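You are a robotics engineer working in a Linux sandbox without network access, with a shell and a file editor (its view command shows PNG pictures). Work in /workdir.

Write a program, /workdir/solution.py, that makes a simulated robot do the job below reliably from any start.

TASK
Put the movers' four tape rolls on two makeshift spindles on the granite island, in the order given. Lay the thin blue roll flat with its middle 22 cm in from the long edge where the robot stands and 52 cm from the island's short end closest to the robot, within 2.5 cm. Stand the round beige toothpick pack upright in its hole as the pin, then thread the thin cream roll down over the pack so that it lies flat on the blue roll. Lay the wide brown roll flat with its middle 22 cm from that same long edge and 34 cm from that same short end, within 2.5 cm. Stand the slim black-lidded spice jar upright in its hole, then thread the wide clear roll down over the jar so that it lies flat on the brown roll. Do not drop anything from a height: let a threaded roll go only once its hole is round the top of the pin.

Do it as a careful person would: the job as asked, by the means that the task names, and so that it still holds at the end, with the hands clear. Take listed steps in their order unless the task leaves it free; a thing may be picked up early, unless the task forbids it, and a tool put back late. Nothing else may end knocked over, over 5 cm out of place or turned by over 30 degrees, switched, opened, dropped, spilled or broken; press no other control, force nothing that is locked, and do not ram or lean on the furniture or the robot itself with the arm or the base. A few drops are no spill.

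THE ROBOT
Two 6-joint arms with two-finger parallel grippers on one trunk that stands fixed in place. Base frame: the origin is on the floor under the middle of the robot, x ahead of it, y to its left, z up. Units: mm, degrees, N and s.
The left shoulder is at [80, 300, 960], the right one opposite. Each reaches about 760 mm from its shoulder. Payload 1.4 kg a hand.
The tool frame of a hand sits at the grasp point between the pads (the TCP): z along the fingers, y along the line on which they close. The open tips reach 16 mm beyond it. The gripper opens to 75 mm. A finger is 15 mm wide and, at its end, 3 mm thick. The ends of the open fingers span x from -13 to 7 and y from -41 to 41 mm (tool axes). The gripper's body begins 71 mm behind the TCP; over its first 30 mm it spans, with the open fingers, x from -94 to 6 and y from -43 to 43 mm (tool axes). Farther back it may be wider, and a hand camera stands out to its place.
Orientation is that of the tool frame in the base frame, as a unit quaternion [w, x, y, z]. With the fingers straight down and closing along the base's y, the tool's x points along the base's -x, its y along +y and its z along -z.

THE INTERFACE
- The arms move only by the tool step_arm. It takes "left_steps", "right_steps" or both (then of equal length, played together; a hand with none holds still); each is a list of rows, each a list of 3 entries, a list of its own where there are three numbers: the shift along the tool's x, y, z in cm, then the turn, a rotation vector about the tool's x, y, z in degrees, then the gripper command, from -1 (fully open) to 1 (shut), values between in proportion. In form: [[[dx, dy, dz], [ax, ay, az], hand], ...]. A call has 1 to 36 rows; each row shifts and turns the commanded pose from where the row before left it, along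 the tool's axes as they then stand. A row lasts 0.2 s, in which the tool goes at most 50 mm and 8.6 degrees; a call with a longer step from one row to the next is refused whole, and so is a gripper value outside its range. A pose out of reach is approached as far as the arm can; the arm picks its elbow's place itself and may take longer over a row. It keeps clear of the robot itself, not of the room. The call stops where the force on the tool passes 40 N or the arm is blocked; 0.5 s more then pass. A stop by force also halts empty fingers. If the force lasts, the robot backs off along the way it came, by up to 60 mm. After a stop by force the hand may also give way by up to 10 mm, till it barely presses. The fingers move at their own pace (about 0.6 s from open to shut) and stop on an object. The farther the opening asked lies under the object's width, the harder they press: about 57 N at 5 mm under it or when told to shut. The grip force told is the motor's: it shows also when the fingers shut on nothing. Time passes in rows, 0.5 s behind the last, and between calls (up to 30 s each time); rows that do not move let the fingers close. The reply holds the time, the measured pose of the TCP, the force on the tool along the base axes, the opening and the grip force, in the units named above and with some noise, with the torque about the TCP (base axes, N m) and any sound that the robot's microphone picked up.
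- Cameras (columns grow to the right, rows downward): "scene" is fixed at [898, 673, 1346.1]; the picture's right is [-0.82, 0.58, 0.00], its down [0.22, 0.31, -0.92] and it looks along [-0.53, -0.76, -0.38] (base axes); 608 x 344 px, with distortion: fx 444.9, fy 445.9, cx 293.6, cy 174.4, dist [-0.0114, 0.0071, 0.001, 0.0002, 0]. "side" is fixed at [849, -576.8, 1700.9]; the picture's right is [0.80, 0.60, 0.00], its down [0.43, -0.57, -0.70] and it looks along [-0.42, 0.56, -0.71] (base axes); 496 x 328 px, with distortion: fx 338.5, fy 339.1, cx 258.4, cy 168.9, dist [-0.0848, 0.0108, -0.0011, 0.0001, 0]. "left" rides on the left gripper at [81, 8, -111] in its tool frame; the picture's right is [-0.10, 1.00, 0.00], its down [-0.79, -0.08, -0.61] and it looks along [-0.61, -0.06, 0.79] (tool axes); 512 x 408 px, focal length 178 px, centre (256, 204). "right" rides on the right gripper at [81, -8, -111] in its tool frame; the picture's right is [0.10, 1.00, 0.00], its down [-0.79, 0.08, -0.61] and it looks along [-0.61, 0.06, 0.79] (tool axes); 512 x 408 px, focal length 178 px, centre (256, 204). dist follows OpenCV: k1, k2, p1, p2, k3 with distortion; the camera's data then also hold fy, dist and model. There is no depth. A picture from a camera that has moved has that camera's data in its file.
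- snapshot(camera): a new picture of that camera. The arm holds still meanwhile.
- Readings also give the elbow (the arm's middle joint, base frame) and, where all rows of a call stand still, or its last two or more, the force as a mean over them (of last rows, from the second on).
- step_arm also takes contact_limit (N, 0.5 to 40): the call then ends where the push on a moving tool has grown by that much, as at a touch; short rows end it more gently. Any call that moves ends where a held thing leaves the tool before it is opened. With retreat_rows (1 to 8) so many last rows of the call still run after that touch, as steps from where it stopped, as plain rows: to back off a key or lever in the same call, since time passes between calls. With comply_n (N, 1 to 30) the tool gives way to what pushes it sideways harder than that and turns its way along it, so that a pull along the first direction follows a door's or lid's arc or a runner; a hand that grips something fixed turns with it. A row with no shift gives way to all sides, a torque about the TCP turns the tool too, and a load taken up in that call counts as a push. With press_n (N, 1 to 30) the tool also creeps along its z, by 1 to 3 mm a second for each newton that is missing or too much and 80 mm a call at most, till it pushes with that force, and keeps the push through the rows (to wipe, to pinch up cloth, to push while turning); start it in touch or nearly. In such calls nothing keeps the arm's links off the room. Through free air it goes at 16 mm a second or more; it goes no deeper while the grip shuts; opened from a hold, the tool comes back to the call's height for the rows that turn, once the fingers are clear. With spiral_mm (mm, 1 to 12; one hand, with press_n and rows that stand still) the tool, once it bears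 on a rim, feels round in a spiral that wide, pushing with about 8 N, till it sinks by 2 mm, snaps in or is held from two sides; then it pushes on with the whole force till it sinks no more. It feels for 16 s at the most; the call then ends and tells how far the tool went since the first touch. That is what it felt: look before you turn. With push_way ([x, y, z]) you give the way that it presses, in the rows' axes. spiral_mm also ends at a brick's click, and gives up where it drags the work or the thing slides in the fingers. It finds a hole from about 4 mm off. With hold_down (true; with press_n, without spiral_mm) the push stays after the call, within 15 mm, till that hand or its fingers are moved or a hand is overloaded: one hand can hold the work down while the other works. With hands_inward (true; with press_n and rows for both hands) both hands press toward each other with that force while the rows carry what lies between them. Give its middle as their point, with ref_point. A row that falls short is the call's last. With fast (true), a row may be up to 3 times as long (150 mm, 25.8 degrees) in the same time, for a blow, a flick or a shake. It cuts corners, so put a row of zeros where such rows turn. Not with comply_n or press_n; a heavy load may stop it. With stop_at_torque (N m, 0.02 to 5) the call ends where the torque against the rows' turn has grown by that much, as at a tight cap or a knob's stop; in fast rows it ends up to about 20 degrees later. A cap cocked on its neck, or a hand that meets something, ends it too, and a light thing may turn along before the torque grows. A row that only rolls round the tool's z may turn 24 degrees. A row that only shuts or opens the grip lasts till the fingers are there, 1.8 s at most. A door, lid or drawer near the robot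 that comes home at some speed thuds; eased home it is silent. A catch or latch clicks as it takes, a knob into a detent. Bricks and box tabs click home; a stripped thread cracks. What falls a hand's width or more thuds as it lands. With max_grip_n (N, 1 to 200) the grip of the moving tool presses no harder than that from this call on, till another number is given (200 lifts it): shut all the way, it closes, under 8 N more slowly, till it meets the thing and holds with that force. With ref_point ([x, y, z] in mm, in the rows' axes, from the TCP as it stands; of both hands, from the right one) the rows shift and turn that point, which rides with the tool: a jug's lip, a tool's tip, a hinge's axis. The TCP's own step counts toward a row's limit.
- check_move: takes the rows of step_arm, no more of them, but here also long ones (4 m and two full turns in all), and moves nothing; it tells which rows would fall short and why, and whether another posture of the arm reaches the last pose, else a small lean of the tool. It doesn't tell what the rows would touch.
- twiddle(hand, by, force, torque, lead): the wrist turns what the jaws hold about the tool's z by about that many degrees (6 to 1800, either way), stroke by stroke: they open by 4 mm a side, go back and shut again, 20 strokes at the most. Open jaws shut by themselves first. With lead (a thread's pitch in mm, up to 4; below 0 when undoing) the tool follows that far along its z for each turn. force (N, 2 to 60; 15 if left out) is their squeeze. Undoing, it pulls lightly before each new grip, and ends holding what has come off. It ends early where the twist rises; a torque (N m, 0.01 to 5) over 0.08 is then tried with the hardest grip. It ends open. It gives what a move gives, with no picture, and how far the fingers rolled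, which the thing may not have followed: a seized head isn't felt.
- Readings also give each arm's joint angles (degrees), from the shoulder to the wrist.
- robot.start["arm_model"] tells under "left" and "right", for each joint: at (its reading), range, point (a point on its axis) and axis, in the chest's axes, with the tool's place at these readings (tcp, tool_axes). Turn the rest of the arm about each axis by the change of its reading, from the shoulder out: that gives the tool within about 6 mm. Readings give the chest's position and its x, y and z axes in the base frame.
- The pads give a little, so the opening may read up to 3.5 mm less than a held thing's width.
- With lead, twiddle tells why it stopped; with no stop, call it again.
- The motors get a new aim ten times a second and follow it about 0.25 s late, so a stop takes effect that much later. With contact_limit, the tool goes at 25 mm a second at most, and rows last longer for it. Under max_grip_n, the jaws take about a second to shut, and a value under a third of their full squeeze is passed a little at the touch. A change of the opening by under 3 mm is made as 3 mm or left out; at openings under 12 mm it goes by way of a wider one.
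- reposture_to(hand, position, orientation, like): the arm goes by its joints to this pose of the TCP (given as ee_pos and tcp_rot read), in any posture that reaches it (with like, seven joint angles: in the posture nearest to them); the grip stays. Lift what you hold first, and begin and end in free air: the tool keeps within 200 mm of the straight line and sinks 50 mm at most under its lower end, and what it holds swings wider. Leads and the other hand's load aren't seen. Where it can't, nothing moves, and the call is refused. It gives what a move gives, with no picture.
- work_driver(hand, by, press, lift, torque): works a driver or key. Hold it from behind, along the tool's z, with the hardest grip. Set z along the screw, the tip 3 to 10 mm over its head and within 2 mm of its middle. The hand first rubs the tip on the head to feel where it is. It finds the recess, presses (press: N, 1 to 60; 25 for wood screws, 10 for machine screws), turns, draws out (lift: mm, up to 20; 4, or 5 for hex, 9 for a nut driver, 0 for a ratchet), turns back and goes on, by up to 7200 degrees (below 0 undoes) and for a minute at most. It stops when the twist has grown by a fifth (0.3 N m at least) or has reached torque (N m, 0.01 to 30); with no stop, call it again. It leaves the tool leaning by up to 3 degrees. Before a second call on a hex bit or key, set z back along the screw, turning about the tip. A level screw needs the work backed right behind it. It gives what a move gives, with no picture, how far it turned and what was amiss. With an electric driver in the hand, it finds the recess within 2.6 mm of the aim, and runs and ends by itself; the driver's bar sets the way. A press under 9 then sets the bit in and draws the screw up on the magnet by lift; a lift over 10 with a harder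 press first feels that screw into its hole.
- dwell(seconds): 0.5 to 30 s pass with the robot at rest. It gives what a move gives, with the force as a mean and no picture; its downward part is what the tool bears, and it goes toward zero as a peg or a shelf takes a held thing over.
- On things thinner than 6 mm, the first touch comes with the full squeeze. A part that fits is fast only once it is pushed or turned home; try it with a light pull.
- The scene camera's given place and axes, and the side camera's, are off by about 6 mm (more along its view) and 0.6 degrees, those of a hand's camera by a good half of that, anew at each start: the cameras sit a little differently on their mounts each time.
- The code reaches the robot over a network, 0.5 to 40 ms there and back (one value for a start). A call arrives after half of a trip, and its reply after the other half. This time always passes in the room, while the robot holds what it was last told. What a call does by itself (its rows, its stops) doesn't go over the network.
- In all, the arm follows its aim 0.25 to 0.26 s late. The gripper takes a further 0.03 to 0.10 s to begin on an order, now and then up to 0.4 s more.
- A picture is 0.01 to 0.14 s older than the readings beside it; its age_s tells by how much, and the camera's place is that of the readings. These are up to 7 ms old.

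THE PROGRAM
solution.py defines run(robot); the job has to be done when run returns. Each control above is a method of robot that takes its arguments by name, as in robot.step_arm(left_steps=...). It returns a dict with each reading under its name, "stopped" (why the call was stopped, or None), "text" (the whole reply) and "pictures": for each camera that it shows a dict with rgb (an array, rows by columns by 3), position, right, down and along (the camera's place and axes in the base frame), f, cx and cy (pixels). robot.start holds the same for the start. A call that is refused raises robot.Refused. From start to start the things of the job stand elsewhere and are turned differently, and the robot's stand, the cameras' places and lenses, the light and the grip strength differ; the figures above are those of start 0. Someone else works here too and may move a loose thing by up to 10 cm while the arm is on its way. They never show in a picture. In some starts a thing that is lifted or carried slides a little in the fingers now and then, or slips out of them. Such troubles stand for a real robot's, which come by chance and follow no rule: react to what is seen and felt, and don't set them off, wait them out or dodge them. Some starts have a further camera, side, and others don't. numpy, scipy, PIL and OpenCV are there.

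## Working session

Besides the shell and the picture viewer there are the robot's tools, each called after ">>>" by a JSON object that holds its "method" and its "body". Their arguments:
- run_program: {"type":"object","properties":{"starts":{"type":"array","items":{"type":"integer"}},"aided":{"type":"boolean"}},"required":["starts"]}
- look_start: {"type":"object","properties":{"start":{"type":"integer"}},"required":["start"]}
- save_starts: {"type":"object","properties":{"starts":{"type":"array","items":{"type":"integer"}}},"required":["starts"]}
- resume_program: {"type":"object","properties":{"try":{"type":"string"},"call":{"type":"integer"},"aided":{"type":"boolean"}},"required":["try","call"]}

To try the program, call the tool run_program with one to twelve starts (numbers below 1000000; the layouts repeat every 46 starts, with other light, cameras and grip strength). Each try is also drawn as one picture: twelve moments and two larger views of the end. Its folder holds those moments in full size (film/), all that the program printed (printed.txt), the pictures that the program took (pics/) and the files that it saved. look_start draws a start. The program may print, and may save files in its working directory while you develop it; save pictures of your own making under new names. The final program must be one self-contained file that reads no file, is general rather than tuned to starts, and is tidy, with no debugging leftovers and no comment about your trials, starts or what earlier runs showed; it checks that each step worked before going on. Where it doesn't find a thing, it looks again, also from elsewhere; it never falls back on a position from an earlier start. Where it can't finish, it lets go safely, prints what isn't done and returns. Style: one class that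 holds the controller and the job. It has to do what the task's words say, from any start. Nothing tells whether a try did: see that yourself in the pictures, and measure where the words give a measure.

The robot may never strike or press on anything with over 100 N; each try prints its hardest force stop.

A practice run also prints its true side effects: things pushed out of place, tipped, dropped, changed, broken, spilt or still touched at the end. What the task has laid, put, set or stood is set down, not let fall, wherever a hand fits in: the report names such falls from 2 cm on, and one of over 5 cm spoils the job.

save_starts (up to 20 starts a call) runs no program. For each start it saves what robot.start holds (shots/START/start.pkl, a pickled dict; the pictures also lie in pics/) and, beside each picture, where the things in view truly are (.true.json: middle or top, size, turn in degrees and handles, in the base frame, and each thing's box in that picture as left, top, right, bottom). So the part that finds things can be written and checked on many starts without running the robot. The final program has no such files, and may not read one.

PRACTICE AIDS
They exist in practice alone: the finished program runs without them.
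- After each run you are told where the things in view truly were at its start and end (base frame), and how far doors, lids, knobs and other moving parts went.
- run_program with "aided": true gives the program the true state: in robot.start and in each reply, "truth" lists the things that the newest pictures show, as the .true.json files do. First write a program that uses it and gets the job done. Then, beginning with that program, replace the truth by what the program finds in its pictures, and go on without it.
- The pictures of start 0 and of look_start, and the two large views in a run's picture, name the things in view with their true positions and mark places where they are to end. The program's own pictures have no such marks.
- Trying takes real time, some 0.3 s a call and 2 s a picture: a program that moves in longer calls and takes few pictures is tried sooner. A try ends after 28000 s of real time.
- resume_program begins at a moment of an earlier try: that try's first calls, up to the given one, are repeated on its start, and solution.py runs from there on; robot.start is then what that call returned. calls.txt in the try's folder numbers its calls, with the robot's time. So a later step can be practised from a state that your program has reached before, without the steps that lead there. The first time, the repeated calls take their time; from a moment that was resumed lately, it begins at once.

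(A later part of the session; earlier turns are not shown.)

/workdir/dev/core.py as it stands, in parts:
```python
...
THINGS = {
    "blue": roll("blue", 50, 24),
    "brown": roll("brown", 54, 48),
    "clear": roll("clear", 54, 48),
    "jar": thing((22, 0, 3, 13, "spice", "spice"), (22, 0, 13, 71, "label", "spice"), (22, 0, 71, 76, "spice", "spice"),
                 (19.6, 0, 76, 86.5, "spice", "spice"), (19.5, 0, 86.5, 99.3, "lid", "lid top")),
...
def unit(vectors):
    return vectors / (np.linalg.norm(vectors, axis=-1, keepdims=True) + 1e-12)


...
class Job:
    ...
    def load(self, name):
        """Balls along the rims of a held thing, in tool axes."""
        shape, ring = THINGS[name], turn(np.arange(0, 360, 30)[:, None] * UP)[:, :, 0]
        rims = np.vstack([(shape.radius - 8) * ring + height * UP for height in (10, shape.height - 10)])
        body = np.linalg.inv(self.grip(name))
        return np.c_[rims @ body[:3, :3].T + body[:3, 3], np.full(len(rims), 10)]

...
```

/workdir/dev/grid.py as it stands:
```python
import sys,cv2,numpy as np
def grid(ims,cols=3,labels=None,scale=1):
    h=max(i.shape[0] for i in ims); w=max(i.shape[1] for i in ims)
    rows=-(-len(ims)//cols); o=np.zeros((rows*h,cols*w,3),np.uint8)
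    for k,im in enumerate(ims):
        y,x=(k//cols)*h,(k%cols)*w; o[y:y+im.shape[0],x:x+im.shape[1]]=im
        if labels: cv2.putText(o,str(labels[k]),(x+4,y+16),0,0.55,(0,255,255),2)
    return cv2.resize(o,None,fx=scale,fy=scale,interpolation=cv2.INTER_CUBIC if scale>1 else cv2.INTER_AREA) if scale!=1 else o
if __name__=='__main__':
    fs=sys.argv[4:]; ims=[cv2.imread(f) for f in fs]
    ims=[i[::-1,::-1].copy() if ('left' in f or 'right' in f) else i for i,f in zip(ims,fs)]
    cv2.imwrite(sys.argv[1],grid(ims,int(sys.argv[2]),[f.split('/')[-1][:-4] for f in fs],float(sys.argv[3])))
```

```bash
cd /workdir; cat dev/v.py; python dev/v.py 023_start7 57 58; ls runs/023_start7/pics | tail -20
```

```text
import sys,pickle,numpy as np,cv2
from core import *
from grid import grid
np.set_printoptions(precision=1,suppress=True,linewidth=200)
class J(Job):
    txt=''
    def note(s,v,n,si,good): s.txt+=f" {n}:"+(f"{si.colours:.2f}/{si.edges:.2f}/{getattr(si,'surprise',-1):.0f}{'' if good else '!'}" if si else '-')
def restore(run,e):
    j=J.__new__(J); j.__dict__.update(pickle.loads(pickle.dumps(e['before']))); j.now=e['now']; j.txt=''
    p=dict(e['pic']); p['rgb']=cv2.imdecode(p['rgb'],1); return j,p
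def load(run): return pickle.load(open(f'/workdir/runs/{run}/log.pkl','rb'))
def show(j,v,p,scale=1.5):
    im=p['rgb'][:,:,::-1].copy(); im=cv2.resize(im,None,fx=scale,fy=scale,interpolation=cv2.INTER_CUBIC)
    for n in THINGS:
        if n in j.found:
            pts=j.outline(n,j.expected(v,n,j.state),j.poses(v,n))[0]
            for q in (project(v,pts)+.5)*scale: cv2.circle(im,tuple(np.clip(q,-99,9999).astype(int)),1,(0,255,0),-1)
    return im[::-1,::-1].copy() if v.camera in HANDS else im
if __name__=='__main__':
    L=load(sys.argv[1]); ims=[]
    for i in map(int,sys.argv[2:]):
        e=L[i]; j,p=restore(sys.argv[1],e); v=j.develop(e['cam'],p); seen=j.study(v,e['wanted'],e['edges'])
        print(i,e['where'],j.txt.replace(':-','-'),{n:(j.state[j.part[n]]*[1,1,1,100,100,100],j.pose(n)*[1,1,1,100,100,100]) for n in j.held})
        ims.append(cv2.resize(show(j,v,p),(768,612)))
    cv2.imwrite('/workdir/view/a.png',grid(ims,2,sys.argv[2:]))
57 pick:1035  jar:0.48/0.58/1 brown- blue- cream- pack- clear- {}
58 close_in:1012  jar:0.43/0.55/0 brown- blue- cream- pack- clear- {}
402_left.json
402_left.png
408_left.json
408_left.png
419_left.json
419_left.png
421_left.json
421_left.png
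423_left.json
423_left.png
425_left.json
425_left.png
433_left.json
433_left.png
439_left.json
439_left.png
453_left.json
453_left.png
455_scene.json
455_scene.png
```

View /workdir/view/a.png

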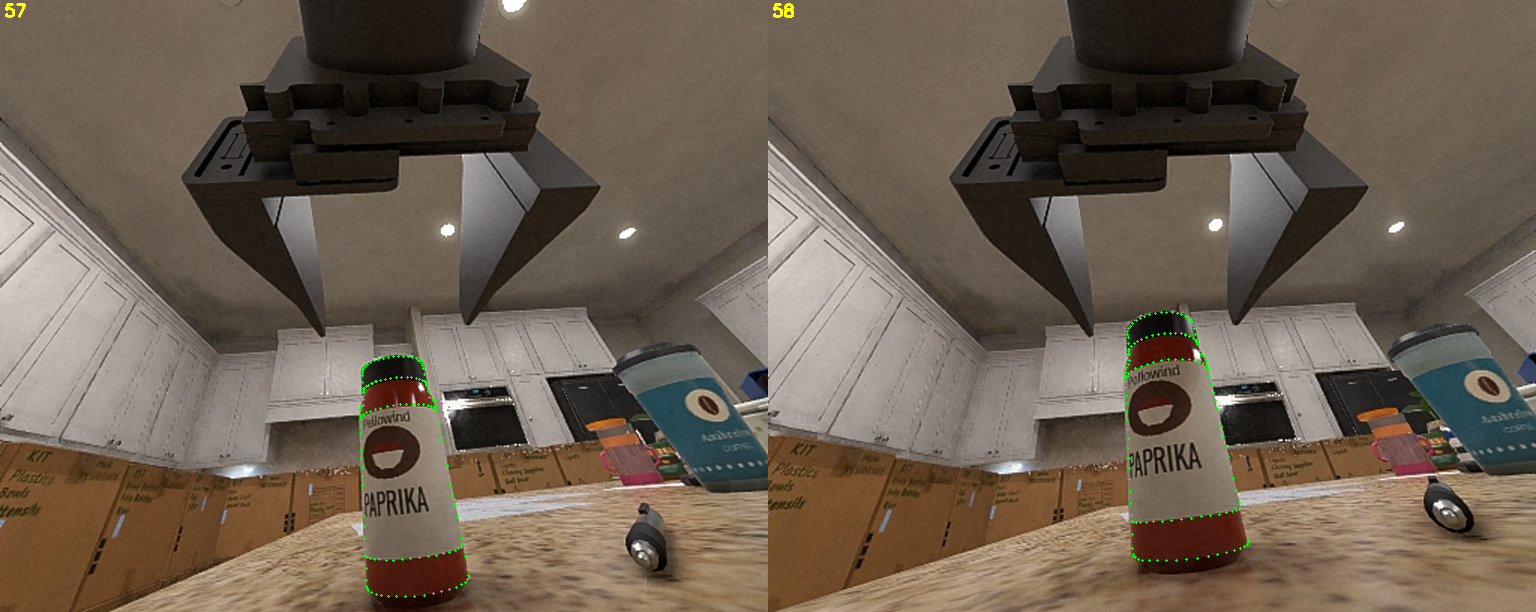

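>>> {"method": "run_program", "body": {"starts": [110,111,112,114,116,117,118,119,120,121,122,123], "aided": true}}

```text
start 110: the program ran to its end; ended at 294 s after 303 calls; force stops 0; side effects: none; picture: runs/026_start110/film.png
truly, at the start (base frame, mm): masking tape roll middle [519.0, -146.0, 926.0], turned -85.0 degrees; near corner of the island top [540.0, -50.0, 914.0], turned -90.0 degrees; toothpick pack middle [735.0, -210.0, 947.0], turned -90.0 degrees; masking tape roll middle [655.0, -320.0, 926.0], turned -90.0 degrees; packing tape roll middle [484.0, 174.0, 938.0], turned -104.0 degrees; paprika jar middle [714.0, 41.0, 964.0], turned 92.0 degrees; packing tape roll middle [643.0, 248.0, 938.0], turned -150.0 degrees; cutlery top drawer middle [599.0, 40.0, 769.0], slid to 0.0 (shut 0.0, open 430.0)
truly, at the end (base frame, mm): masking tape roll middle [604.0, -142.0, 926.0], turned -85.0 degrees; near corner of the island top [540.0, -50.0, 914.0], turned -90.0 degrees; toothpick pack middle [608.0, -143.0, 947.0], turned -82.0 degrees; masking tape roll middle [605.0, -138.0, 950.0], turned -69.0 degrees; packing tape roll middle [605.0, 36.0, 938.0], turned -113.0 degrees; paprika jar middle [604.0, 34.0, 964.0], turned 108.0 degrees; packing tape roll middle [602.0, 31.0, 986.0], turned -178.0 degrees; drinking glass middle [720.0, -550.0, 969.0], turned -90.0 degrees
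truly, parts that move: cutlery top drawer slides from 0 (shut) to 430 (open) mm: 0 at the start, 0 to 0 on the way, 0 at the end; cutlery second drawer slides from 0 (shut) to 430 (open) mm: 0 at the start, 0 to 0 on the way, 0 at the end; wipes tub lid turns from 0 (shut) to 110 (open) degrees: -0 at the start, -0 to -0 on the way, -0 at the end; toddler drawer slides from 0 (shut) to 430 (open) mm: 0 at the start, 0 to 0 on the way, 0 at the end
Both spindles are done.
VERDICT mask(4,-2,12) mask(5,2,36) toot(8,-3,33) pack(5,-4,24) pack(2,-9,72) papr(4,-6,50)

start 111: the program ran to its end; ended at 300 s after 310 calls; force stops 0; side effects: none; picture: runs/026_start111/film.png
truly, at the start (base frame, mm): masking tape roll middle [371.0, -126.0, 926.0], turned -82.0 degrees; near corner of the island top [490.0, -50.0, 914.0], turned -90.0 degrees; toothpick pack middle [650.0, -162.0, 947.0], turned -90.0 degrees; masking tape roll middle [595.0, -353.0, 926.0], turned 55.0 degrees; packing tape roll middle [418.0, 161.0, 938.0], turned -167.0 degrees; paprika jar middle [677.0, 256.0, 964.0], turned 157.0 degrees; packing tape roll middle [570.0, 268.0, 938.0], turned -90.0 degrees; cutlery top drawer middle [549.0, 40.0, 769.0], slid to 0.0 (shut 0.0, open 430.0); drinking glass middle [670.0, -550.0, 969.0], turned -90.0 degrees
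truly, at the end (base frame, mm): masking tape roll middle [553.0, -143.0, 926.0], turned -78.0 degrees; near corner of the island top [490.0, -50.0, 914.0], turned -90.0 degrees; toothpick pack middle [552.0, -143.0, 947.0], turned -86.0 degrees; masking tape roll middle [549.0, -143.0, 950.0], turned 83.0 degrees; packing tape roll middle [552.0, 37.0, 938.0], turned -178.0 degrees; paprika jar middle [552.0, 38.0, 964.0], turned 133.0 degrees; packing tape roll middle [551.0, 36.0, 986.0], turned -139.0 degrees; drinking glass middle [670.0, -550.0, 969.0], turned -90.0 degrees; drinking glass middle [680.0, -650.0, 969.0], turned -90.0 degrees
truly, parts that move: cutlery top drawer slides from 0 (shut) to 430 (open) mm: 0 at the start, 0 to 0 on the way, 0 at the end; cutlery second drawer slides from 0 (shut) to 430 (open) mm: 0 at the start, 0 to 0 on the way, 0 at the end; wipes tub lid turns from 0 (shut) to 110 (open) degrees: -0 at the start, -0 to -0 on the way, -0 at the end; toddler drawer slides from 0 (shut) to 430 (open) mm: 0 at the start, 0 to 0 on the way, 0 at the end
Setback: the blue is not where it was
Both spindles are done.
VERDICT mask(3,-3,12) mask(-1,-3,36) toot(2,-3,33) pack(2,-3,24) pack(1,-4,72) papr(2,-2,50)

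start 112: the program ran to its end; ended at 396 s after 396 calls; force stops 0; side effects: none; picture: runs/026_start112/film.png
truly, at the start (base frame, mm): masking tape roll middle [441.0, -70.0, 926.0], turned -178.0 degrees; near corner of the island top [540.0, 100.0, 914.0], turned -90.0 degrees; toothpick pack middle [700.0, -89.0, 947.0], turned -90.0 degrees; masking tape roll middle [577.0, -173.0, 926.0], turned -99.0 degrees; packing tape roll middle [455.0, 178.0, 938.0], turned -107.0 degrees; paprika jar middle [742.0, 152.0, 964.0], turned -105.0 degrees; packing tape roll middle [517.0, 334.0, 938.0], turned -87.0 degrees; cutlery top drawer middle [599.0, 190.0, 769.0], slid to 0.0 (shut 0.0, open 430.0); toddler drawer middle [597.0, -510.0, 768.0], slid to 0.0 (shut 0.0, open 430.0); drinking glass middle [720.0, -400.0, 969.0], turned -90.0 degrees
truly, at the end (base frame, mm): masking tape roll middle [604.0, 7.0, 926.0], turned 180.0 degrees; near corner of the island top [540.0, 100.0, 914.0], turned -90.0 degrees; toothpick pack middle [608.0, 8.0, 947.0], turned -61.0 degrees; masking tape roll middle [604.0, 12.0, 950.0], turned -69.0 degrees; packing tape roll middle [602.0, 188.0, 938.0], turned -98.0 degrees; paprika jar middle [604.0, 186.0, 964.0], turned -74.0 degrees; packing tape roll middle [605.0, 182.0, 986.0], turned -104.0 degrees; drinking glass middle [720.0, -400.0, 969.0], turned -90.0 degrees; drinking glass middle [730.0, -500.0, 969.0], turned -90.0 degrees; toddler drawer middle [597.0, -510.0, 768.0], slid to 0.0 (shut 0.0, open 430.0)
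truly, parts that move: cutlery top drawer slides from 0 (shut) to 430 (open) mm: 0 at the start, 0 to 0 on the way, 0 at the end; toddler drawer slides from 0 (shut) to 430 (open) mm: 0 at the start, 0 to 0 on the way, 0 at the end; cutlery second drawer slides from 0 (shut) to 430 (open) mm: 0 at the start, 0 to 0 on the way, 0 at the end; wipes tub lid turns from 0 (shut) to 110 (open) degrees: -0 at the start, -0 to -0 on the way, -0 at the end
Setback: the pack is not where it was
PICK cream right cost 10
Both spindles are done.
VERDICT mask(4,-3,12) mask(4,2,36) toot(8,-2,33) pack(2,-2,24) pack(5,-8,72) papr(4,-4,50)

start 114: the program ran to its end; ended at 324 s after 316 calls; force stops 0; side effects: none; picture: runs/026_start114/film.png
truly, at the start (base frame, mm): masking tape roll middle [523.0, -32.0, 926.0], turned -93.0 degrees; near corner of the island top [540.0, 50.0, 914.0], turned -90.0 degrees; toothpick pack middle [700.0, -78.0, 947.0], turned -90.0 degrees; masking tape roll middle [635.0, -213.0, 926.0], turned -149.0 degrees; packing tape roll middle [451.0, 217.0, 938.0], turned 106.0 degrees; paprika jar middle [684.0, 258.0, 964.0], turned -175.0 degrees; packing tape roll middle [620.0, 352.0, 938.0], turned -90.0 degrees; cutlery top drawer middle [599.0, 140.0, 769.0], slid to 0.0 (shut 0.0, open 430.0); toddler drawer middle [597.0, -560.0, 768.0], slid to 0.0 (shut 0.0, open 430.0); drinking glass middle [720.0, -450.0, 969.0], turned -90.0 degrees
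truly, at the end (base frame, mm): masking tape roll middle [602.0, -43.0, 926.0], turned -100.0 degrees; near corner of the island top [540.0, 50.0, 914.0], turned -90.0 degrees; toothpick pack middle [606.0, -45.0, 947.0], turned -83.0 degrees; masking tape roll middle [607.0, -40.0, 950.0], turned -133.0 degrees; packing tape roll middle [604.0, 138.0, 938.0], turned 106.0 degrees; paprika jar middle [603.0, 138.0, 964.0], turned 173.0 degrees; packing tape roll middle [603.0, 134.0, 986.0], turned -125.0 degrees; drinking glass middle [720.0, -450.0, 969.0], turned -90.0 degrees
truly, parts that move: cutlery top drawer slides from 0 (shut) to 430 (open) mm: 0 at the start, 0 to 0 on the way, 0 at the end; toddler drawer slides from 0 (shut) to 430 (open) mm: 0 at the start, 0 to 0 on the way, 0 at the end; wipes tub lid turns from 0 (shut) to 110 (open) degrees: -0 at the start, -0 to -0 on the way, -0 at the end
Setback: the pack is not in sight
Setback: the pack is not in sight
Setback: the pack is not in sight
Both spindles are done.
VERDICT mask(2,-3,12) mask(7,0,36) toot(6,-5,33) pack(4,-2,24) pack(3,-6,72) papr(3,-2,50)

start 116: the program ran to its end; ended at 330 s after 336 calls; force stops 0; side effects: none; picture: runs/026_start116/film.png
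truly, at the start (base frame, mm): masking tape roll middle [514.0, -197.0, 926.0], turned 37.0 degrees; near corner of the island top [540.0, -50.0, 914.0], turned -90.0 degrees; toothpick pack middle [730.0, -210.0, 947.0], turned -90.0 degrees; masking tape roll middle [650.0, -320.0, 926.0], turned -90.0 degrees; packing tape roll middle [430.0, 95.0, 938.0], turned 165.0 degrees; paprika jar middle [745.0, 44.0, 964.0], turned 32.0 degrees; packing tape roll middle [651.0, 247.0, 938.0], turned 178.0 degrees; cutlery top drawer middle [599.0, 40.0, 769.0], slid to 0.0 (shut 0.0, open 430.0)
truly, at the end (base frame, mm): masking tape roll middle [603.0, -145.0, 926.0], turned 38.0 degrees; near corner of the island top [540.0, -50.0, 914.0], turned -90.0 degrees; toothpick pack middle [607.0, -150.0, 947.0], turned -83.0 degrees; masking tape roll middle [606.0, -145.0, 950.0], turned -69.0 degrees; packing tape roll middle [603.0, 33.0, 938.0], turned 177.0 degrees; paprika jar middle [603.0, 32.0, 964.0], turned 36.0 degrees; packing tape roll middle [602.0, 35.0, 986.0], turned 178.0 degrees; drinking glass middle [720.0, -550.0, 969.0], turned -90.0 degrees
truly, parts that move: cutlery top drawer slides from 0 (shut) to 430 (open) mm: 0 at the start, 0 to 0 on the way, 0 at the end; wipes tub lid turns from 0 (shut) to 110 (open) degrees: -0 at the start, -0 to -0 on the way, -0 at the end; toddler drawer slides from 0 (shut) to 430 (open) mm: 0 at the start, 0 to 0 on the way, 0 at the end; cutlery second drawer slides from 0 (shut) to 430 (open) mm: 0 at the start, 0 to 0 on the way, 0 at the end
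Both spindles are done.
VERDICT mask(3,-5,12) mask(6,-5,36) toot(7,-10,33) pack(3,-7,24) pack(2,-5,72) papr(3,-8,50)

start 117: the program ran to its end; ended at 303 s after 317 calls; force stops 0; side effects: none; picture: runs/026_start117/film.png
truly, at the start (base frame, mm): masking tape roll middle [447.0, -126.0, 926.0], turned 147.0 degrees; near corner of the island top [490.0, 50.0, 914.0], turned -90.0 degrees; toothpick pack middle [691.0, -110.0, 947.0], turned -90.0 degrees; masking tape roll middle [611.0, -220.0, 926.0], turned -90.0 degrees; packing tape roll middle [374.0, 257.0, 938.0], turned -177.0 degrees; paprika jar middle [660.0, 201.0, 964.0], turned -117.0 degrees; packing tape roll middle [610.0, 332.0, 938.0], turned 110.0 degrees; cutlery top drawer middle [549.0, 140.0, 769.0], slid to 0.0 (shut 0.0, open 430.0); toddler drawer middle [547.0, -560.0, 768.0], slid to 0.0 (shut 0.0, open 430.0); drinking glass middle [670.0, -450.0, 969.0], turned -90.0 degrees
truly, at the end (base frame, mm): masking tape roll middle [554.0, -42.0, 926.0], turned 167.0 degrees; near corner of the island top [490.0, 50.0, 914.0], turned -90.0 degrees; toothpick pack middle [554.0, -45.0, 947.0], turned -69.0 degrees; masking tape roll middle [552.0, -42.0, 950.0], turned -69.0 degrees; packing tape roll middle [551.0, 137.0, 938.0], turned 158.0 degrees; paprika jar middle [550.0, 136.0, 964.0], turned -127.0 degrees; packing tape roll middle [551.0, 133.0, 986.0], turned 86.0 degrees; drinking glass middle [670.0, -450.0, 969.0], turned -90.0 degrees; drinking glass middle [680.0, -550.0, 969.0], turned -90.0 degrees; toddler drawer middle [547.0, -560.0, 768.0], slid to 0.0 (shut 0.0, open 430.0)
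truly, parts that move: cutlery top drawer slides from 0 (shut) to 430 (open) mm: 0 at the start, 0 to 0 on the way, 0 at the end; toddler drawer slides from 0 (shut) to 430 (open) mm: 0 at the start, 0 to 0 on the way, 0 at the end; cutlery second drawer slides from 0 (shut) to 430 (open) mm: 0 at the start, 0 to 0 on the way, 0 at the end; wipes tub lid turns from 0 (shut) to 110 (open) degrees: -0 at the start, -0 to -0 on the way, -0 at the end
Setback: the blue is not where it was
Both spindles are done.
VERDICT mask(4,-2,12) mask(2,-2,36) toot(4,-5,33) pack(1,-3,24) pack(1,-7,72) papr(0,-4,50)

start 118: the program ran to its end; ended at 309 s after 314 calls; force stops 0; side effects: none; picture: runs/026_start118/film.png
truly, at the start (base frame, mm): masking tape roll middle [471.0, -140.0, 926.0], turned 100.0 degrees; near corner of the island top [490.0, 50.0, 914.0], turned -90.0 degrees; toothpick pack middle [706.0, -110.0, 947.0], turned -90.0 degrees; masking tape roll middle [626.0, -220.0, 926.0], turned -90.0 degrees; packing tape roll middle [471.0, 141.0, 938.0], turned -171.0 degrees; paprika jar middle [668.0, 206.0, 964.0], turned 53.0 degrees; packing tape roll middle [545.0, 291.0, 938.0], turned 22.0 degrees; cutlery top drawer middle [549.0, 140.0, 769.0], slid to 0.0 (shut 0.0, open 430.0); toddler drawer middle [547.0, -560.0, 768.0], slid to 0.0 (shut 0.0, open 430.0); drinking glass middle [670.0, -450.0, 969.0], turned -90.0 degrees
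truly, at the end (base frame, mm): masking tape roll middle [551.0, -42.0, 926.0], turned 108.0 degrees; near corner of the island top [490.0, 50.0, 914.0], turned -90.0 degrees; toothpick pack middle [554.0, -44.0, 947.0], turned -68.0 degrees; masking tape roll middle [553.0, -41.0, 950.0], turned -68.0 degrees; packing tape roll middle [553.0, 138.0, 938.0], turned 178.0 degrees; paprika jar middle [552.0, 137.0, 964.0], turned 44.0 degrees; packing tape roll middle [554.0, 132.0, 986.0], turned 15.0 degrees; drinking glass middle [670.0, -450.0, 969.0], turned -90.0 degrees; drinking glass middle [680.0, -550.0, 969.0], turned -90.0 degrees; toddler drawer middle [547.0, -560.0, 768.0], slid to 0.0 (shut 0.0, open 430.0)
truly, parts that move: cutlery top drawer slides from 0 (shut) to 430 (open) mm: 0 at the start, 0 to 0 on the way, 0 at the end; toddler drawer slides from 0 (shut) to 430 (open) mm: 0 at the start, 0 to 0 on the way, 0 at the end; cutlery second drawer slides from 0 (shut) to 430 (open) mm: 0 at the start, 0 to 0 on the way, 0 at the end; wipes tub lid turns from 0 (shut) to 110 (open) degrees: -0 at the start, -0 to -0 on the way, -0 at the end
Both spindles are done.
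VERDICT mask(1,-2,12) mask(3,-1,36) toot(4,-4,33) pack(3,-2,24) pack(4,-8,72) papr(2,-3,50)

start 119: the program ran to its end; ended at 311 s after 315 calls; force stops 0; side effects: none; picture: runs/026_start119/film.png
truly, at the start (base frame, mm): masking tape roll middle [487.0, -96.0, 926.0], turned 8.0 degrees; near corner of the island top [540.0, 50.0, 914.0], turned -90.0 degrees; toothpick pack middle [700.0, -60.0, 947.0], turned -90.0 degrees; masking tape roll middle [608.0, -256.0, 926.0], turned 154.0 degrees; packing tape roll middle [474.0, 244.0, 938.0], turned -98.0 degrees; paprika jar middle [730.0, 257.0, 964.0], turned -116.0 degrees; packing tape roll middle [620.0, 370.0, 938.0], turned -90.0 degrees; cutlery top drawer middle [599.0, 140.0, 769.0], slid to 0.0 (shut 0.0, open 430.0); toddler drawer middle [597.0, -560.0, 768.0], slid to 0.0 (shut 0.0, open 430.0); drinking glass middle [720.0, -450.0, 969.0], turned -90.0 degrees
truly, at the end (base frame, mm): masking tape roll middle [601.0, -41.0, 926.0], turned 10.0 degrees; near corner of the island top [540.0, 50.0, 914.0], turned -90.0 degrees; toothpick pack middle [603.0, -42.0, 947.0], turned -86.0 degrees; masking tape roll middle [600.0, -39.0, 950.0], turned 175.0 degrees; packing tape roll middle [603.0, 138.0, 938.0], turned -101.0 degrees; paprika jar middle [602.0, 139.0, 964.0], turned -129.0 degrees; packing tape roll middle [603.0, 136.0, 986.0], turned -115.0 degrees; drinking glass middle [720.0, -450.0, 969.0], turned -90.0 degrees
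truly, parts that move: cutlery top drawer slides from 0 (shut) to 430 (open) mm: 0 at the start, 0 to 0 on the way, 0 at the end; toddler drawer slides from 0 (shut) to 430 (open) mm: 0 at the start, 0 to 0 on the way, 0 at the end; cutlery second drawer slides from 0 (shut) to 430 (open) mm: 0 at the start, 0 to 0 on the way, 0 at the end; wipes tub lid turns from 0 (shut) to 110 (open) degrees: -0 at the start, -0 to -0 on the way, -0 at the end
Both spindles are done.
VERDICT mask(1,-1,12) mask(0,1,36) toot(3,-2,33) pack(3,-2,24) pack(3,-4,72) papr(2,-1,50)

start 120: the program ran to its end; ended at 261 s after 264 calls; force stops 0; side effects: none; picture: runs/026_start120/film.png
truly, at the start (base frame, mm): masking tape roll middle [508.0, -171.0, 926.0], turned -176.0 degrees; near corner of the island top [490.0, 0.0, 914.0], turned -90.0 degrees; toothpick pack middle [650.0, -193.0, 947.0], turned -90.0 degrees; masking tape roll middle [535.0, -309.0, 926.0], turned -171.0 degrees; packing tape roll middle [437.0, 174.0, 938.0], turned 78.0 degrees; paprika jar middle [654.0, 109.0, 964.0], turned 67.0 degrees; packing tape roll middle [597.0, 238.0, 938.0], turned 152.0 degrees; cutlery top drawer middle [549.0, 90.0, 769.0], slid to 0.0 (shut 0.0, open 430.0); toddler drawer middle [547.0, -610.0, 768.0], slid to 0.0 (shut 0.0, open 430.0); drinking glass middle [670.0, -500.0, 969.0], turned -90.0 degrees
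truly, at the end (base frame, mm): masking tape roll middle [543.0, -89.0, 926.0], turned -177.0 degrees; near corner of the island top [490.0, 0.0, 914.0], turned -90.0 degrees; toothpick pack middle [547.0, -90.0, 947.0], turned -77.0 degrees; masking tape roll middle [546.0, -87.0, 950.0], turned -144.0 degrees; packing tape roll middle [553.0, 84.0, 938.0], turned 71.0 degrees; paprika jar middle [551.0, 85.0, 964.0], turned 61.0 degrees; packing tape roll middle [550.0, 81.0, 986.0], turned 136.0 degrees; drinking glass middle [670.0, -500.0, 969.0], turned -90.0 degrees; drinking glass middle [680.0, -600.0, 969.0], turned -90.0 degrees; toddler drawer middle [547.0, -610.0, 768.0], slid to 0.0 (shut 0.0, open 430.0)
truly, parts that move: cutlery top drawer slides from 0 (shut) to 430 (open) mm: 0 at the start, 0 to 0 on the way, 0 at the end; toddler drawer slides from 0 (shut) to 430 (open) mm: 0 at the start, 0 to 0 on the way, 0 at the end; wipes tub lid turns from 0 (shut) to 110 (open) degrees: -0 at the start, -0 to -0 on the way, -0 at the end; cutlery second drawer slides from 0 (shut) to 430 (open) mm: 0 at the start, 0 to 0 on the way, 0 at the end
Setback: the blue is not where it was
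  REPLY 196 {'stopped': None, 'clock': 195.8, 'left hand out of reach, approached as far as the arm can': "row 1 (row 1: the arm can't take that pose from this posture; short by 0.0 mm and 3.0 degrees)"}
  REPLY 249 {'stopped': None, 'clock': 246.5, 'left hand out of reach, approached as far as the arm can': "row 1 (row 1: the arm can't take that pose from this posture; short by 0.0 mm and 4.0 degrees)"}
Both spindles are done.
VERDICT mask(-7,1,12) mask(-4,3,36) toot(-3,0,33) pack(3,-6,24) pack(0,-9,72) papr(1,-5,50)

start 121: the program ran to its end; ended at 287 s after 304 calls; force stops 0; side effects: none; picture: runs/026_start121/film.png
truly, at the start (base frame, mm): masking tape roll middle [387.0, -132.0, 926.0], turned -50.0 degrees; near corner of the island top [490.0, 50.0, 914.0], turned -90.0 degrees; toothpick pack middle [650.0, -160.0, 947.0], turned -90.0 degrees; masking tape roll middle [542.0, -241.0, 926.0], turned 14.0 degrees; packing tape roll middle [412.0, 160.0, 938.0], turned -12.0 degrees; paprika jar middle [671.0, 181.0, 964.0], turned -22.0 degrees; packing tape roll middle [536.0, 324.0, 938.0], turned 42.0 degrees; cutlery top drawer middle [549.0, 140.0, 769.0], slid to 0.0 (shut 0.0, open 430.0); toddler drawer middle [547.0, -560.0, 768.0], slid to 0.0 (shut 0.0, open 430.0); drinking glass middle [670.0, -450.0, 969.0], turned -90.0 degrees
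truly, at the end (base frame, mm): masking tape roll middle [552.0, -43.0, 926.0], turned -50.0 degrees; near corner of the island top [490.0, 50.0, 914.0], turned -90.0 degrees; toothpick pack middle [554.0, -46.0, 947.0], turned -76.0 degrees; masking tape roll middle [551.0, -44.0, 950.0], turned 36.0 degrees; packing tape roll middle [553.0, 135.0, 938.0], turned 5.0 degrees; paprika jar middle [552.0, 135.0, 964.0], turned -30.0 degrees; packing tape roll middle [551.0, 131.0, 986.0], turned 19.0 degrees; drinking glass middle [670.0, -450.0, 969.0], turned -90.0 degrees; drinking glass middle [680.0, -550.0, 969.0], turned -90.0 degrees; toddler drawer middle [547.0, -560.0, 768.0], slid to 0.0 (shut 0.0, open 430.0)
truly, parts that move: cutlery top drawer slides from 0 (shut) to 430 (open) mm: 0 at the start, 0 to 0 on the way, 0 at the end; toddler drawer slides from 0 (shut) to 430 (open) mm: 0 at the start, 0 to 0 on the way, 0 at the end; wipes tub lid turns from 0 (shut) to 110 (open) degrees: -0 at the start, -0 to -0 on the way, -0 at the end; cutlery second drawer slides from 0 (shut) to 430 (open) mm: 0 at the start, 0 to 0 on the way, 0 at the end
Both spindles are done.
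VERDICT mask(2,-3,12) mask(1,-4,36) toot(4,-6,33) pack(3,-5,24) pack(1,-9,72) papr(2,-5,50)

start 122: the program ran to its end; ended at 302 s after 314 calls; force stops 0; side effects: none; picture: runs/026_start122/film.png
truly, at the start (base frame, mm): masking tape roll middle [490.0, -246.0, 926.0], turned 176.0 degrees; near corner of the island top [490.0, -50.0, 914.0], turned -90.0 degrees; toothpick pack middle [709.0, -210.0, 947.0], turned -90.0 degrees; masking tape roll middle [629.0, -320.0, 926.0], turned -90.0 degrees; packing tape roll middle [457.0, 48.0, 938.0], turned 166.0 degrees; paprika jar middle [752.0, 226.0, 964.0], turned 54.0 degrees; packing tape roll middle [566.0, 191.0, 938.0], turned -91.0 degrees; cutlery top drawer middle [549.0, 40.0, 769.0], slid to 0.0 (shut 0.0, open 430.0); drinking glass middle [670.0, -550.0, 969.0], turned -90.0 degrees
truly, at the end (base frame, mm): masking tape roll middle [553.0, -141.0, 926.0], turned -168.0 degrees; near corner of the island top [490.0, -50.0, 914.0], turned -90.0 degrees; toothpick pack middle [557.0, -142.0, 947.0], turned -80.0 degrees; masking tape roll middle [555.0, -137.0, 950.0], turned -68.0 degrees; packing tape roll middle [551.0, 39.0, 938.0], turned 166.0 degrees; paprika jar middle [552.0, 38.0, 964.0], turned 43.0 degrees; packing tape roll middle [549.0, 36.0, 986.0], turned -105.0 degrees; drinking glass middle [670.0, -550.0, 969.0], turned -90.0 degrees
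truly, parts that move: cutlery top drawer slides from 0 (shut) to 430 (open) mm: 0 at the start, 0 to 0 on the way, 0 at the end; cutlery second drawer slides from 0 (shut) to 430 (open) mm: 0 at the start, 0 to 0 on the way, 0 at the end; wipes tub lid turns from 0 (shut) to 110 (open) degrees: -0 at the start, -0 to -0 on the way, -0 at the end
Setback: the blue is not where it was
Both spindles are done.
VERDICT mask(3,-1,12) mask(5,3,36) toot(7,-2,33) pack(1,-1,24) pack(-1,-4,72) papr(2,-2,50)

start 123: the program ran to its end; ended at 279 s after 291 calls; force stops 0; side effects: none; picture: runs/026_start123/film.png
truly, at the start (base frame, mm): masking tape roll middle [445.0, -153.0, 926.0], turned 178.0 degrees; near corner of the island top [490.0, -50.0, 914.0], turned -90.0 degrees; toothpick pack middle [650.0, -149.0, 947.0], turned -90.0 degrees; masking tape roll middle [589.0, -333.0, 926.0], turned 81.0 degrees; packing tape roll middle [425.0, 154.0, 938.0], turned -78.0 degrees; paprika jar middle [551.0, 164.0, 964.0], turned -1.0 degrees; packing tape roll middle [570.0, 281.0, 938.0], turned -90.0 degrees; cutlery top drawer middle [549.0, 40.0, 769.0], slid to 0.0 (shut 0.0, open 430.0); drinking glass middle [670.0, -550.0, 969.0], turned -90.0 degrees
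truly, at the end (base frame, mm): masking tape roll middle [554.0, -146.0, 926.0], turned 164.0 degrees; near corner of the island top [490.0, -50.0, 914.0], turned -90.0 degrees; toothpick pack middle [557.0, -147.0, 947.0], turned -87.0 degrees; masking tape roll middle [555.0, -143.0, 950.0], turned 104.0 degrees; packing tape roll middle [553.0, 33.0, 938.0], turned -87.0 degrees; paprika jar middle [552.0, 32.0, 964.0], turned -14.0 degrees; packing tape roll middle [554.0, 31.0, 986.0], turned -118.0 degrees; drinking glass middle [670.0, -550.0, 969.0], turned -90.0 degrees; drinking glass middle [680.0, -650.0, 969.0], turned -90.0 degrees
truly, parts that move: cutlery top drawer slides from 0 (shut) to 430 (open) mm: 0 at the start, 0 to 0 on the way, 0 at the end; toddler drawer slides from 0 (shut) to 430 (open) mm: 0 at the start, 0 to 0 on the way, 0 at the end; cutlery second drawer slides from 0 (shut) to 430 (open) mm: 0 at the start, 0 to 0 on the way, 0 at the end
  REPLY 279 {'stopped': None, 'clock': 267.2, 'left hand out of reach, approached as far as the arm can': "row 1 (row 1: the arm can't take that pose from this posture; short by 0.0 mm and 4.0 degrees)"}
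Both spindles are done.
VERDICT mask(4,-6,12) mask(5,-3,36) toot(7,-7,33) pack(3,-7,24) pack(4,-9,72) papr(2,-8,50)
```

```bash
cd /workdir; grep -n "not in sight" -B3 -A2 runs/026_start114/notes.txt | cut -c1-210; cat > dev/slide.py <<'E'
import sys,pickle,glob,numpy as np
sys.path.insert(0,'/workdir/dev')
from core import *
np.set_printoptions(precision=1,suppress=True,linewidth=200)
for f in sorted(sum((glob.glob(f'runs/{r}*/log.pkl') for r in sys.argv[1:]),[])):
    log=pickle.load(open(f,'rb')); out=[]; first={}
    for i,e in enumerate(log):
        for n in e['before']['held']:
            p=e['before']['part'][n]; a,b=e['before']['state'][p],e['after'][p]; mid=lambda q:q[:3]+unit(q[3:])*THINGS[n].height/2
            d=np.linalg.norm(mid(a)-mid(b)); ang=np.degrees(np.arccos(np.clip(unit(a[3:])@unit(b[3:]),-1,1)))
            if d>4 or ang>6: out.append(f"#{i}{n}:{e['where'][:5]} {d:.0f}mm {ang:.0f}deg")
    print(f.split('/')[1],'side' in log[0]['before']['fixed'],' '.join(out))
E
python dev/slide.py 024 026
```

```text
24-  LIES blue [-1.  -2.8  0. ] True
25-PICK pack right cost 14 tilt 60 off [ 0.  0. 53.] at [704.3 -80.1 914. ] to [605.2 -45.  914. ] aside False t=58.2 call 56
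26-  #12 look right pick:1040 H[  3.4  -5.2 -13.    1.    3.8  -3.1] pack[ 3.9 -2.7  0.5]t0 | blue:0.73/0.59/3 cream:0.49/0.49/2 pack:0.24/0.45/-1! clear:0.67/0.55/1 jar:0.51/0.59/1 brown- pack?:0.25/0.30/-1!
27:Setback: the pack is not in sight
28-  steer 4 miss[ 0.  -0.2  0.9] ang 0.3 lag[-1.6 -3.   4.3] F[-0.4, 0.9, 0.2] w75.2
29-  resync
30-  #13 look scene survey:985 H[ 0.3 -0.6 -4.3  0.2 -0.2 -0.4] pack[ 3.6 -2.7  0.5]t0 | cream:0.82/0.68/0 blue:0.69/0.63/1 brown:0.78/0.53/1 clear:0.81/0.75/1 pack:0.52/0.49/0 jar:0.51/0.67/1 long edge:0.78/0.
31-PICK pack right cost 14 tilt 62 off [ 0.  0. 53.] at [703.6 -80.7 914. ] to [605.2 -44.7 914. ] aside False t=69.7 call 66
32-  #14 look right pick:1040 H[  4.6  -6.8 -12.7   1.3   3.8  -3. ] pack[ 3.5 -2.6  0.5]t0 | blue:0.70/0.61/3 pack:0.20/0.47/-1! cream:0.45/0.49/2 clear:0.64/0.59/2 jar:0.53/0.58/1 brown- pack?:0.24/0.30/-1!
33:Setback: the pack is not in sight
34-  steer 1 miss[1.2 0.3 0.3] ang 0.3 lag[ 0.8  1.2 -1.7] F[-4.7, -1.7, -2.0] w75.2
35-  resync
36-  #15 look scene survey:985 H[ 0.1 -0.2 -4.9  0.2 -0.2 -0.4] pack[ 3.2 -2.6  0.5]t0 | cream:0.80/0.68/0 blue:0.69/0.64/1 brown:0.78/0.54/1 clear:0.78/0.76/1 pack:0.52/0.50/0 jar:0.51/0.66/1 long edge:0.79/0.
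37-PICK pack right cost 14 tilt 62 off [ 0.  0. 53.] at [703.2 -80.6 914. ] to [605.  -44.6 914. ] aside False t=80.4 call 73
38-  #16 look right pick:1040 H[  4.7  -6.9 -13.    1.2   3.8  -2.9] pack[ 3.1 -2.6  0.5]t0 | blue:0.68/0.61/0 pack:0.19/0.37/-1! cream:0.45/0.50/1 clear:0.64/0.58/1 jar:0.54/0.57/1 brown- pack?:0.23/0.31/-1!
39:Setback: the pack is not in sight
40-  steer 1 miss[1.2 0.7 1.5] ang 0.5 lag[-0.2  1.8 -3.6] F[-4.4, -1.9, -2.3] w75.2
41-  resync
024_start46 True #7blue:carry 5mm 1deg
024_start47 True #7blue:carry 5mm 1deg #23cream:carry 4mm 1deg
024_start48 True #7blue:carry 4mm 0deg
024_start50 True #23cream:carry 4mm 2deg
024_start51 True #7blue:carry 5mm 1deg
024_start52 True 
024_start53 True 
024_start54 True #31brown:carry 7mm 0deg
024_start55 True 
024_start56 True 
024_start57 True #7blue:carry 5mm 1deg #31brown:carry 4mm 1deg
024_start59 True #7blue:carry 5mm 1deg #31brown:carry 5mm 1deg
026_start110 True 
026_start111 True 
026_start112 True 
026_start114 True 
026_start116 True 
026_start117 True #33brown:carry 4mm 1deg
026_start118 True #31brown:carry 4mm 0deg
026_start119 True #31brown:carry 4mm 1deg
026_start120 True 
026_start121 True 
026_start122 True #9blue:carry 4mm 1deg #50clear:carry 8mm 5deg
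026_start123 True 
```

```bash
cd /workdir; python dev/v.py 026_start114 12 18; sed -n 42,52p runs/026_start114/notes.txt | cut -c1-200
```

```text
12 pick:1040  blue:0.73/0.59/3 cream:0.50/0.48/1 pack:0.23/0.45/-1! clear:0.66/0.56/1 jar:0.50/0.60/2 brown- pack?:0.25/0.31/-1! {}
18 pick:1040  blue:0.71/0.58/0 cream:0.55/0.51/0 pack:0.33/0.45/1 clear:0.73/0.59/0 jar:0.51/0.60/1 brown- {}
  #17 look scene survey:985 H[-0.1 -0.  -5.3  0.2 -0.2 -0.4] pack[ 3.  -2.6  0.5]t0 | cream:0.83/0.67/0 blue:0.69/0.65/1 brown:0.80/0.54/1 clear:0.79/0.76/1 pack:0.51/0.50/1 jar:0.51/0.66/1 long edge:
PICK pack right cost 15 tilt 58 off [ 0.  0. 53.] at [702.9 -80.6 914. ] to [605.  -44.5 914. ] aside False t=91.2 call 80
  #18 look right pick:1040 H[  4.4  -7.3 -12.4   1.2   3.7  -2.9] pack[ 3.  -2.4  0.5]t0 | blue:0.71/0.58/0 cream:0.56/0.50/0 pack:0.33/0.45/1 clear:0.74/0.59/0 jar:0.51/0.60/0 brown-
  steer 3 miss[0.4 0.3 1.6] ang 0.7 lag[  0.2   3.3 -10.9] F[-0.4, -0.7, 2.9] w75.2
  #19 look right pick:1046 H[  5.3  -7.2 -13.4   1.2   3.8  -2.8] pack[ 2.8 -2.5  0.6]t0 | blue:0.81/0.54/1 cream:0.47/0.53/0 pack:0.50/0.48/1 jar:0.56/0.60/1 clear:0.31/0.68/0 brown-
  steer 4 miss[-0.2  0.3 -0.6] ang 0.8 lag[ 0.1  1.8 -6.2] F[-8.2, -3.9, -2.5] w75.2
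  #20 look right close_in:1023 H[  4.   -6.9 -14.5   1.    3.8  -3. ] pack[ 2.7 -2.5  0.6]t0 | blue:0.61/0.53/1 pack:0.64/0.60/0 jar:0.52/0.60/1 cream- clear- brown-
  CLOSE past 12.7 plan 53.0 60.0 true 51.4 60.7
  jaws 0 58.8 30.3
  steer 2 miss[-0.3  0.2 -0.7] ang 0.7 lag[ 1.2  1.9 -2.6] F[-2.8, -2.5, -1.7] w58.8
  #21 look right carry:1070 H[  3.4  -6.6 -15.1   1.    3.9  -3. ] pack[ 1.8 -1.5  0.8]t1 | pack:0.47/0.46/0 blue- jar:0.54/0.69/1 cream- clear- brown-
```

View /workdir/view/a.png

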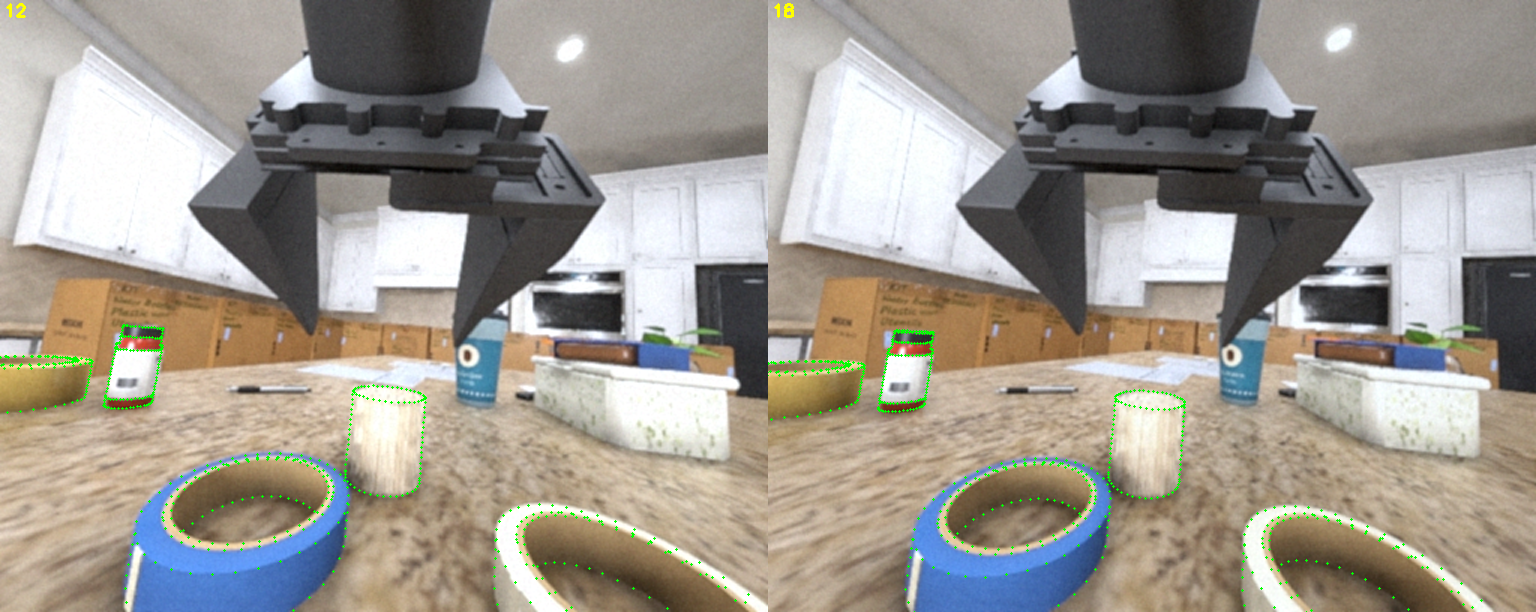

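```bash
cd /workdir; cat > dev/q1.py <<'E'
import re,glob,sys,numpy as np,collections
np.set_printoptions(precision=2,suppress=True,linewidth=200)
D=collections.defaultdict(list)
for f in sorted(sum((glob.glob(f'/workdir/runs/{r}*/notes.txt') for r in sys.argv[1:]),[])):
    name=None
    for l in open(f):
        if l.startswith('PICK'): name=l.split()[1]
        m=re.match(r'\s+#(\d+) look (\w+) (\S+?):',l)
        if not m: continue
        i,cam,where=m.groups()
        for n,c,e in re.findall(r' (\w+):(-?\d\.\d\d)/(\d\.\d\d)',l.split('|')[1]):
            if cam in('scene','side') or (n==name and where in('pick','close_in','carry','put','release')): D[n,cam if cam in('scene','side') else where].append((float(c),float(e),f.split('start')[1].split('/')[0]+'#'+i))
for k in sorted(D):
    a=np.array([x[:2] for x in D[k]]); q=a.mean(1); o=np.argsort(np.minimum(a.min(1)+.1,q))[:3]
    if np.minimum(a.min(1)+.1,q).min()<0.42: print(k,len(a),np.median(a,0),[(D[k][i]) for i in o])
E
python dev/q1.py 023 024 026
```

```text
('blue', 'pick') 65 [0.75 0.7 ] [(0.01, 0.09, '122#5'), (0.7, 0.6, '114#4'), (0.76, 0.55, '114#5')]
('blue', 'side') 32 [0.62 0.57] [(0.22, 0.33, '50#1'), (0.43, 0.41, '121#1'), (0.33, 0.55, '110#54')]
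('brown', 'side') 32 [0.69 0.62] [(0.12, 0.23, '50#1'), (0.25, 0.32, '56#1'), (0.45, 0.54, '110#54')]
('clear', 'carry') 30 [0.76 0.56] [(0.68, 0.26, '122#50'), (0.72, 0.46, '123#47'), (0.82, 0.47, '48#49')]
('clear', 'pick') 73 [0.84 0.65] [(0.01, 0.12, '48#45'), (0.72, 0.51, '123#45'), (0.85, 0.54, '52#46')]
('clear', 'side') 32 [0.79 0.64] [(0.24, 0.33, '50#1'), (0.71, 0.57, '118#1'), (0.76, 0.56, '121#1')]
('cream', 'carry') 32 [0.7  0.61] [(0.43, 0.17, '56#23'), (0.45, 0.19, '56#23'), (0.49, 0.37, '50#23')]
('cream', 'close_in') 31 [0.66 0.58] [(0.43, 0.36, '50#22'), (0.42, 0.54, '56#22'), (0.5, 0.55, '52#22')]
('cream', 'side') 31 [0.72 0.66] [(0.02, 0.1, '50#1'), (0.56, 0.67, '7#1'), (0.69, 0.54, '63#1')]
('end', 'scene') 33 [0.84 0.79] [(0.05, 0.93, '118#52'), (0.51, 0.81, '52#53'), (0.84, 0.58, '63#62')]
('jar', 'put') 51 [0.46 0.64] [(0.22, 0.64, '54#43'), (0.25, 0.64, '112#59'), (0.25, 0.57, '116#45')]
('jar', 'scene') 35 [0.4  0.61] [(0.24, 0.64, '51#52'), (0.28, 0.59, '54#53'), (0.28, 0.52, '112#57')]
('jar', 'side') 32 [0.51 0.62] [(0.19, 0.32, '50#1'), (0.42, 0.49, '56#53'), (0.38, 0.59, '122#1')]
('pack', 'pick') 67 [0.6  0.57] [(0.07, 0.14, '112#13'), (0.19, 0.37, '114#16'), (0.2, 0.47, '114#14')]
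('pack', 'put') 60 [0.72 0.64] [(0.26, 0.61, '114#23'), (0.77, 0.42, '54#18'), (0.43, 0.62, '114#24')]
('pack', 'scene') 48 [0.46 0.57] [(0.27, 0.69, '53#37'), (0.38, 0.48, '123#53'), (0.38, 0.49, '56#52')]
('pack', 'side') 32 [0.46 0.5 ] [(0.08, 0.09, '50#1'), (0.23, 0.5, '119#1'), (0.32, 0.5, '121#1')]
```

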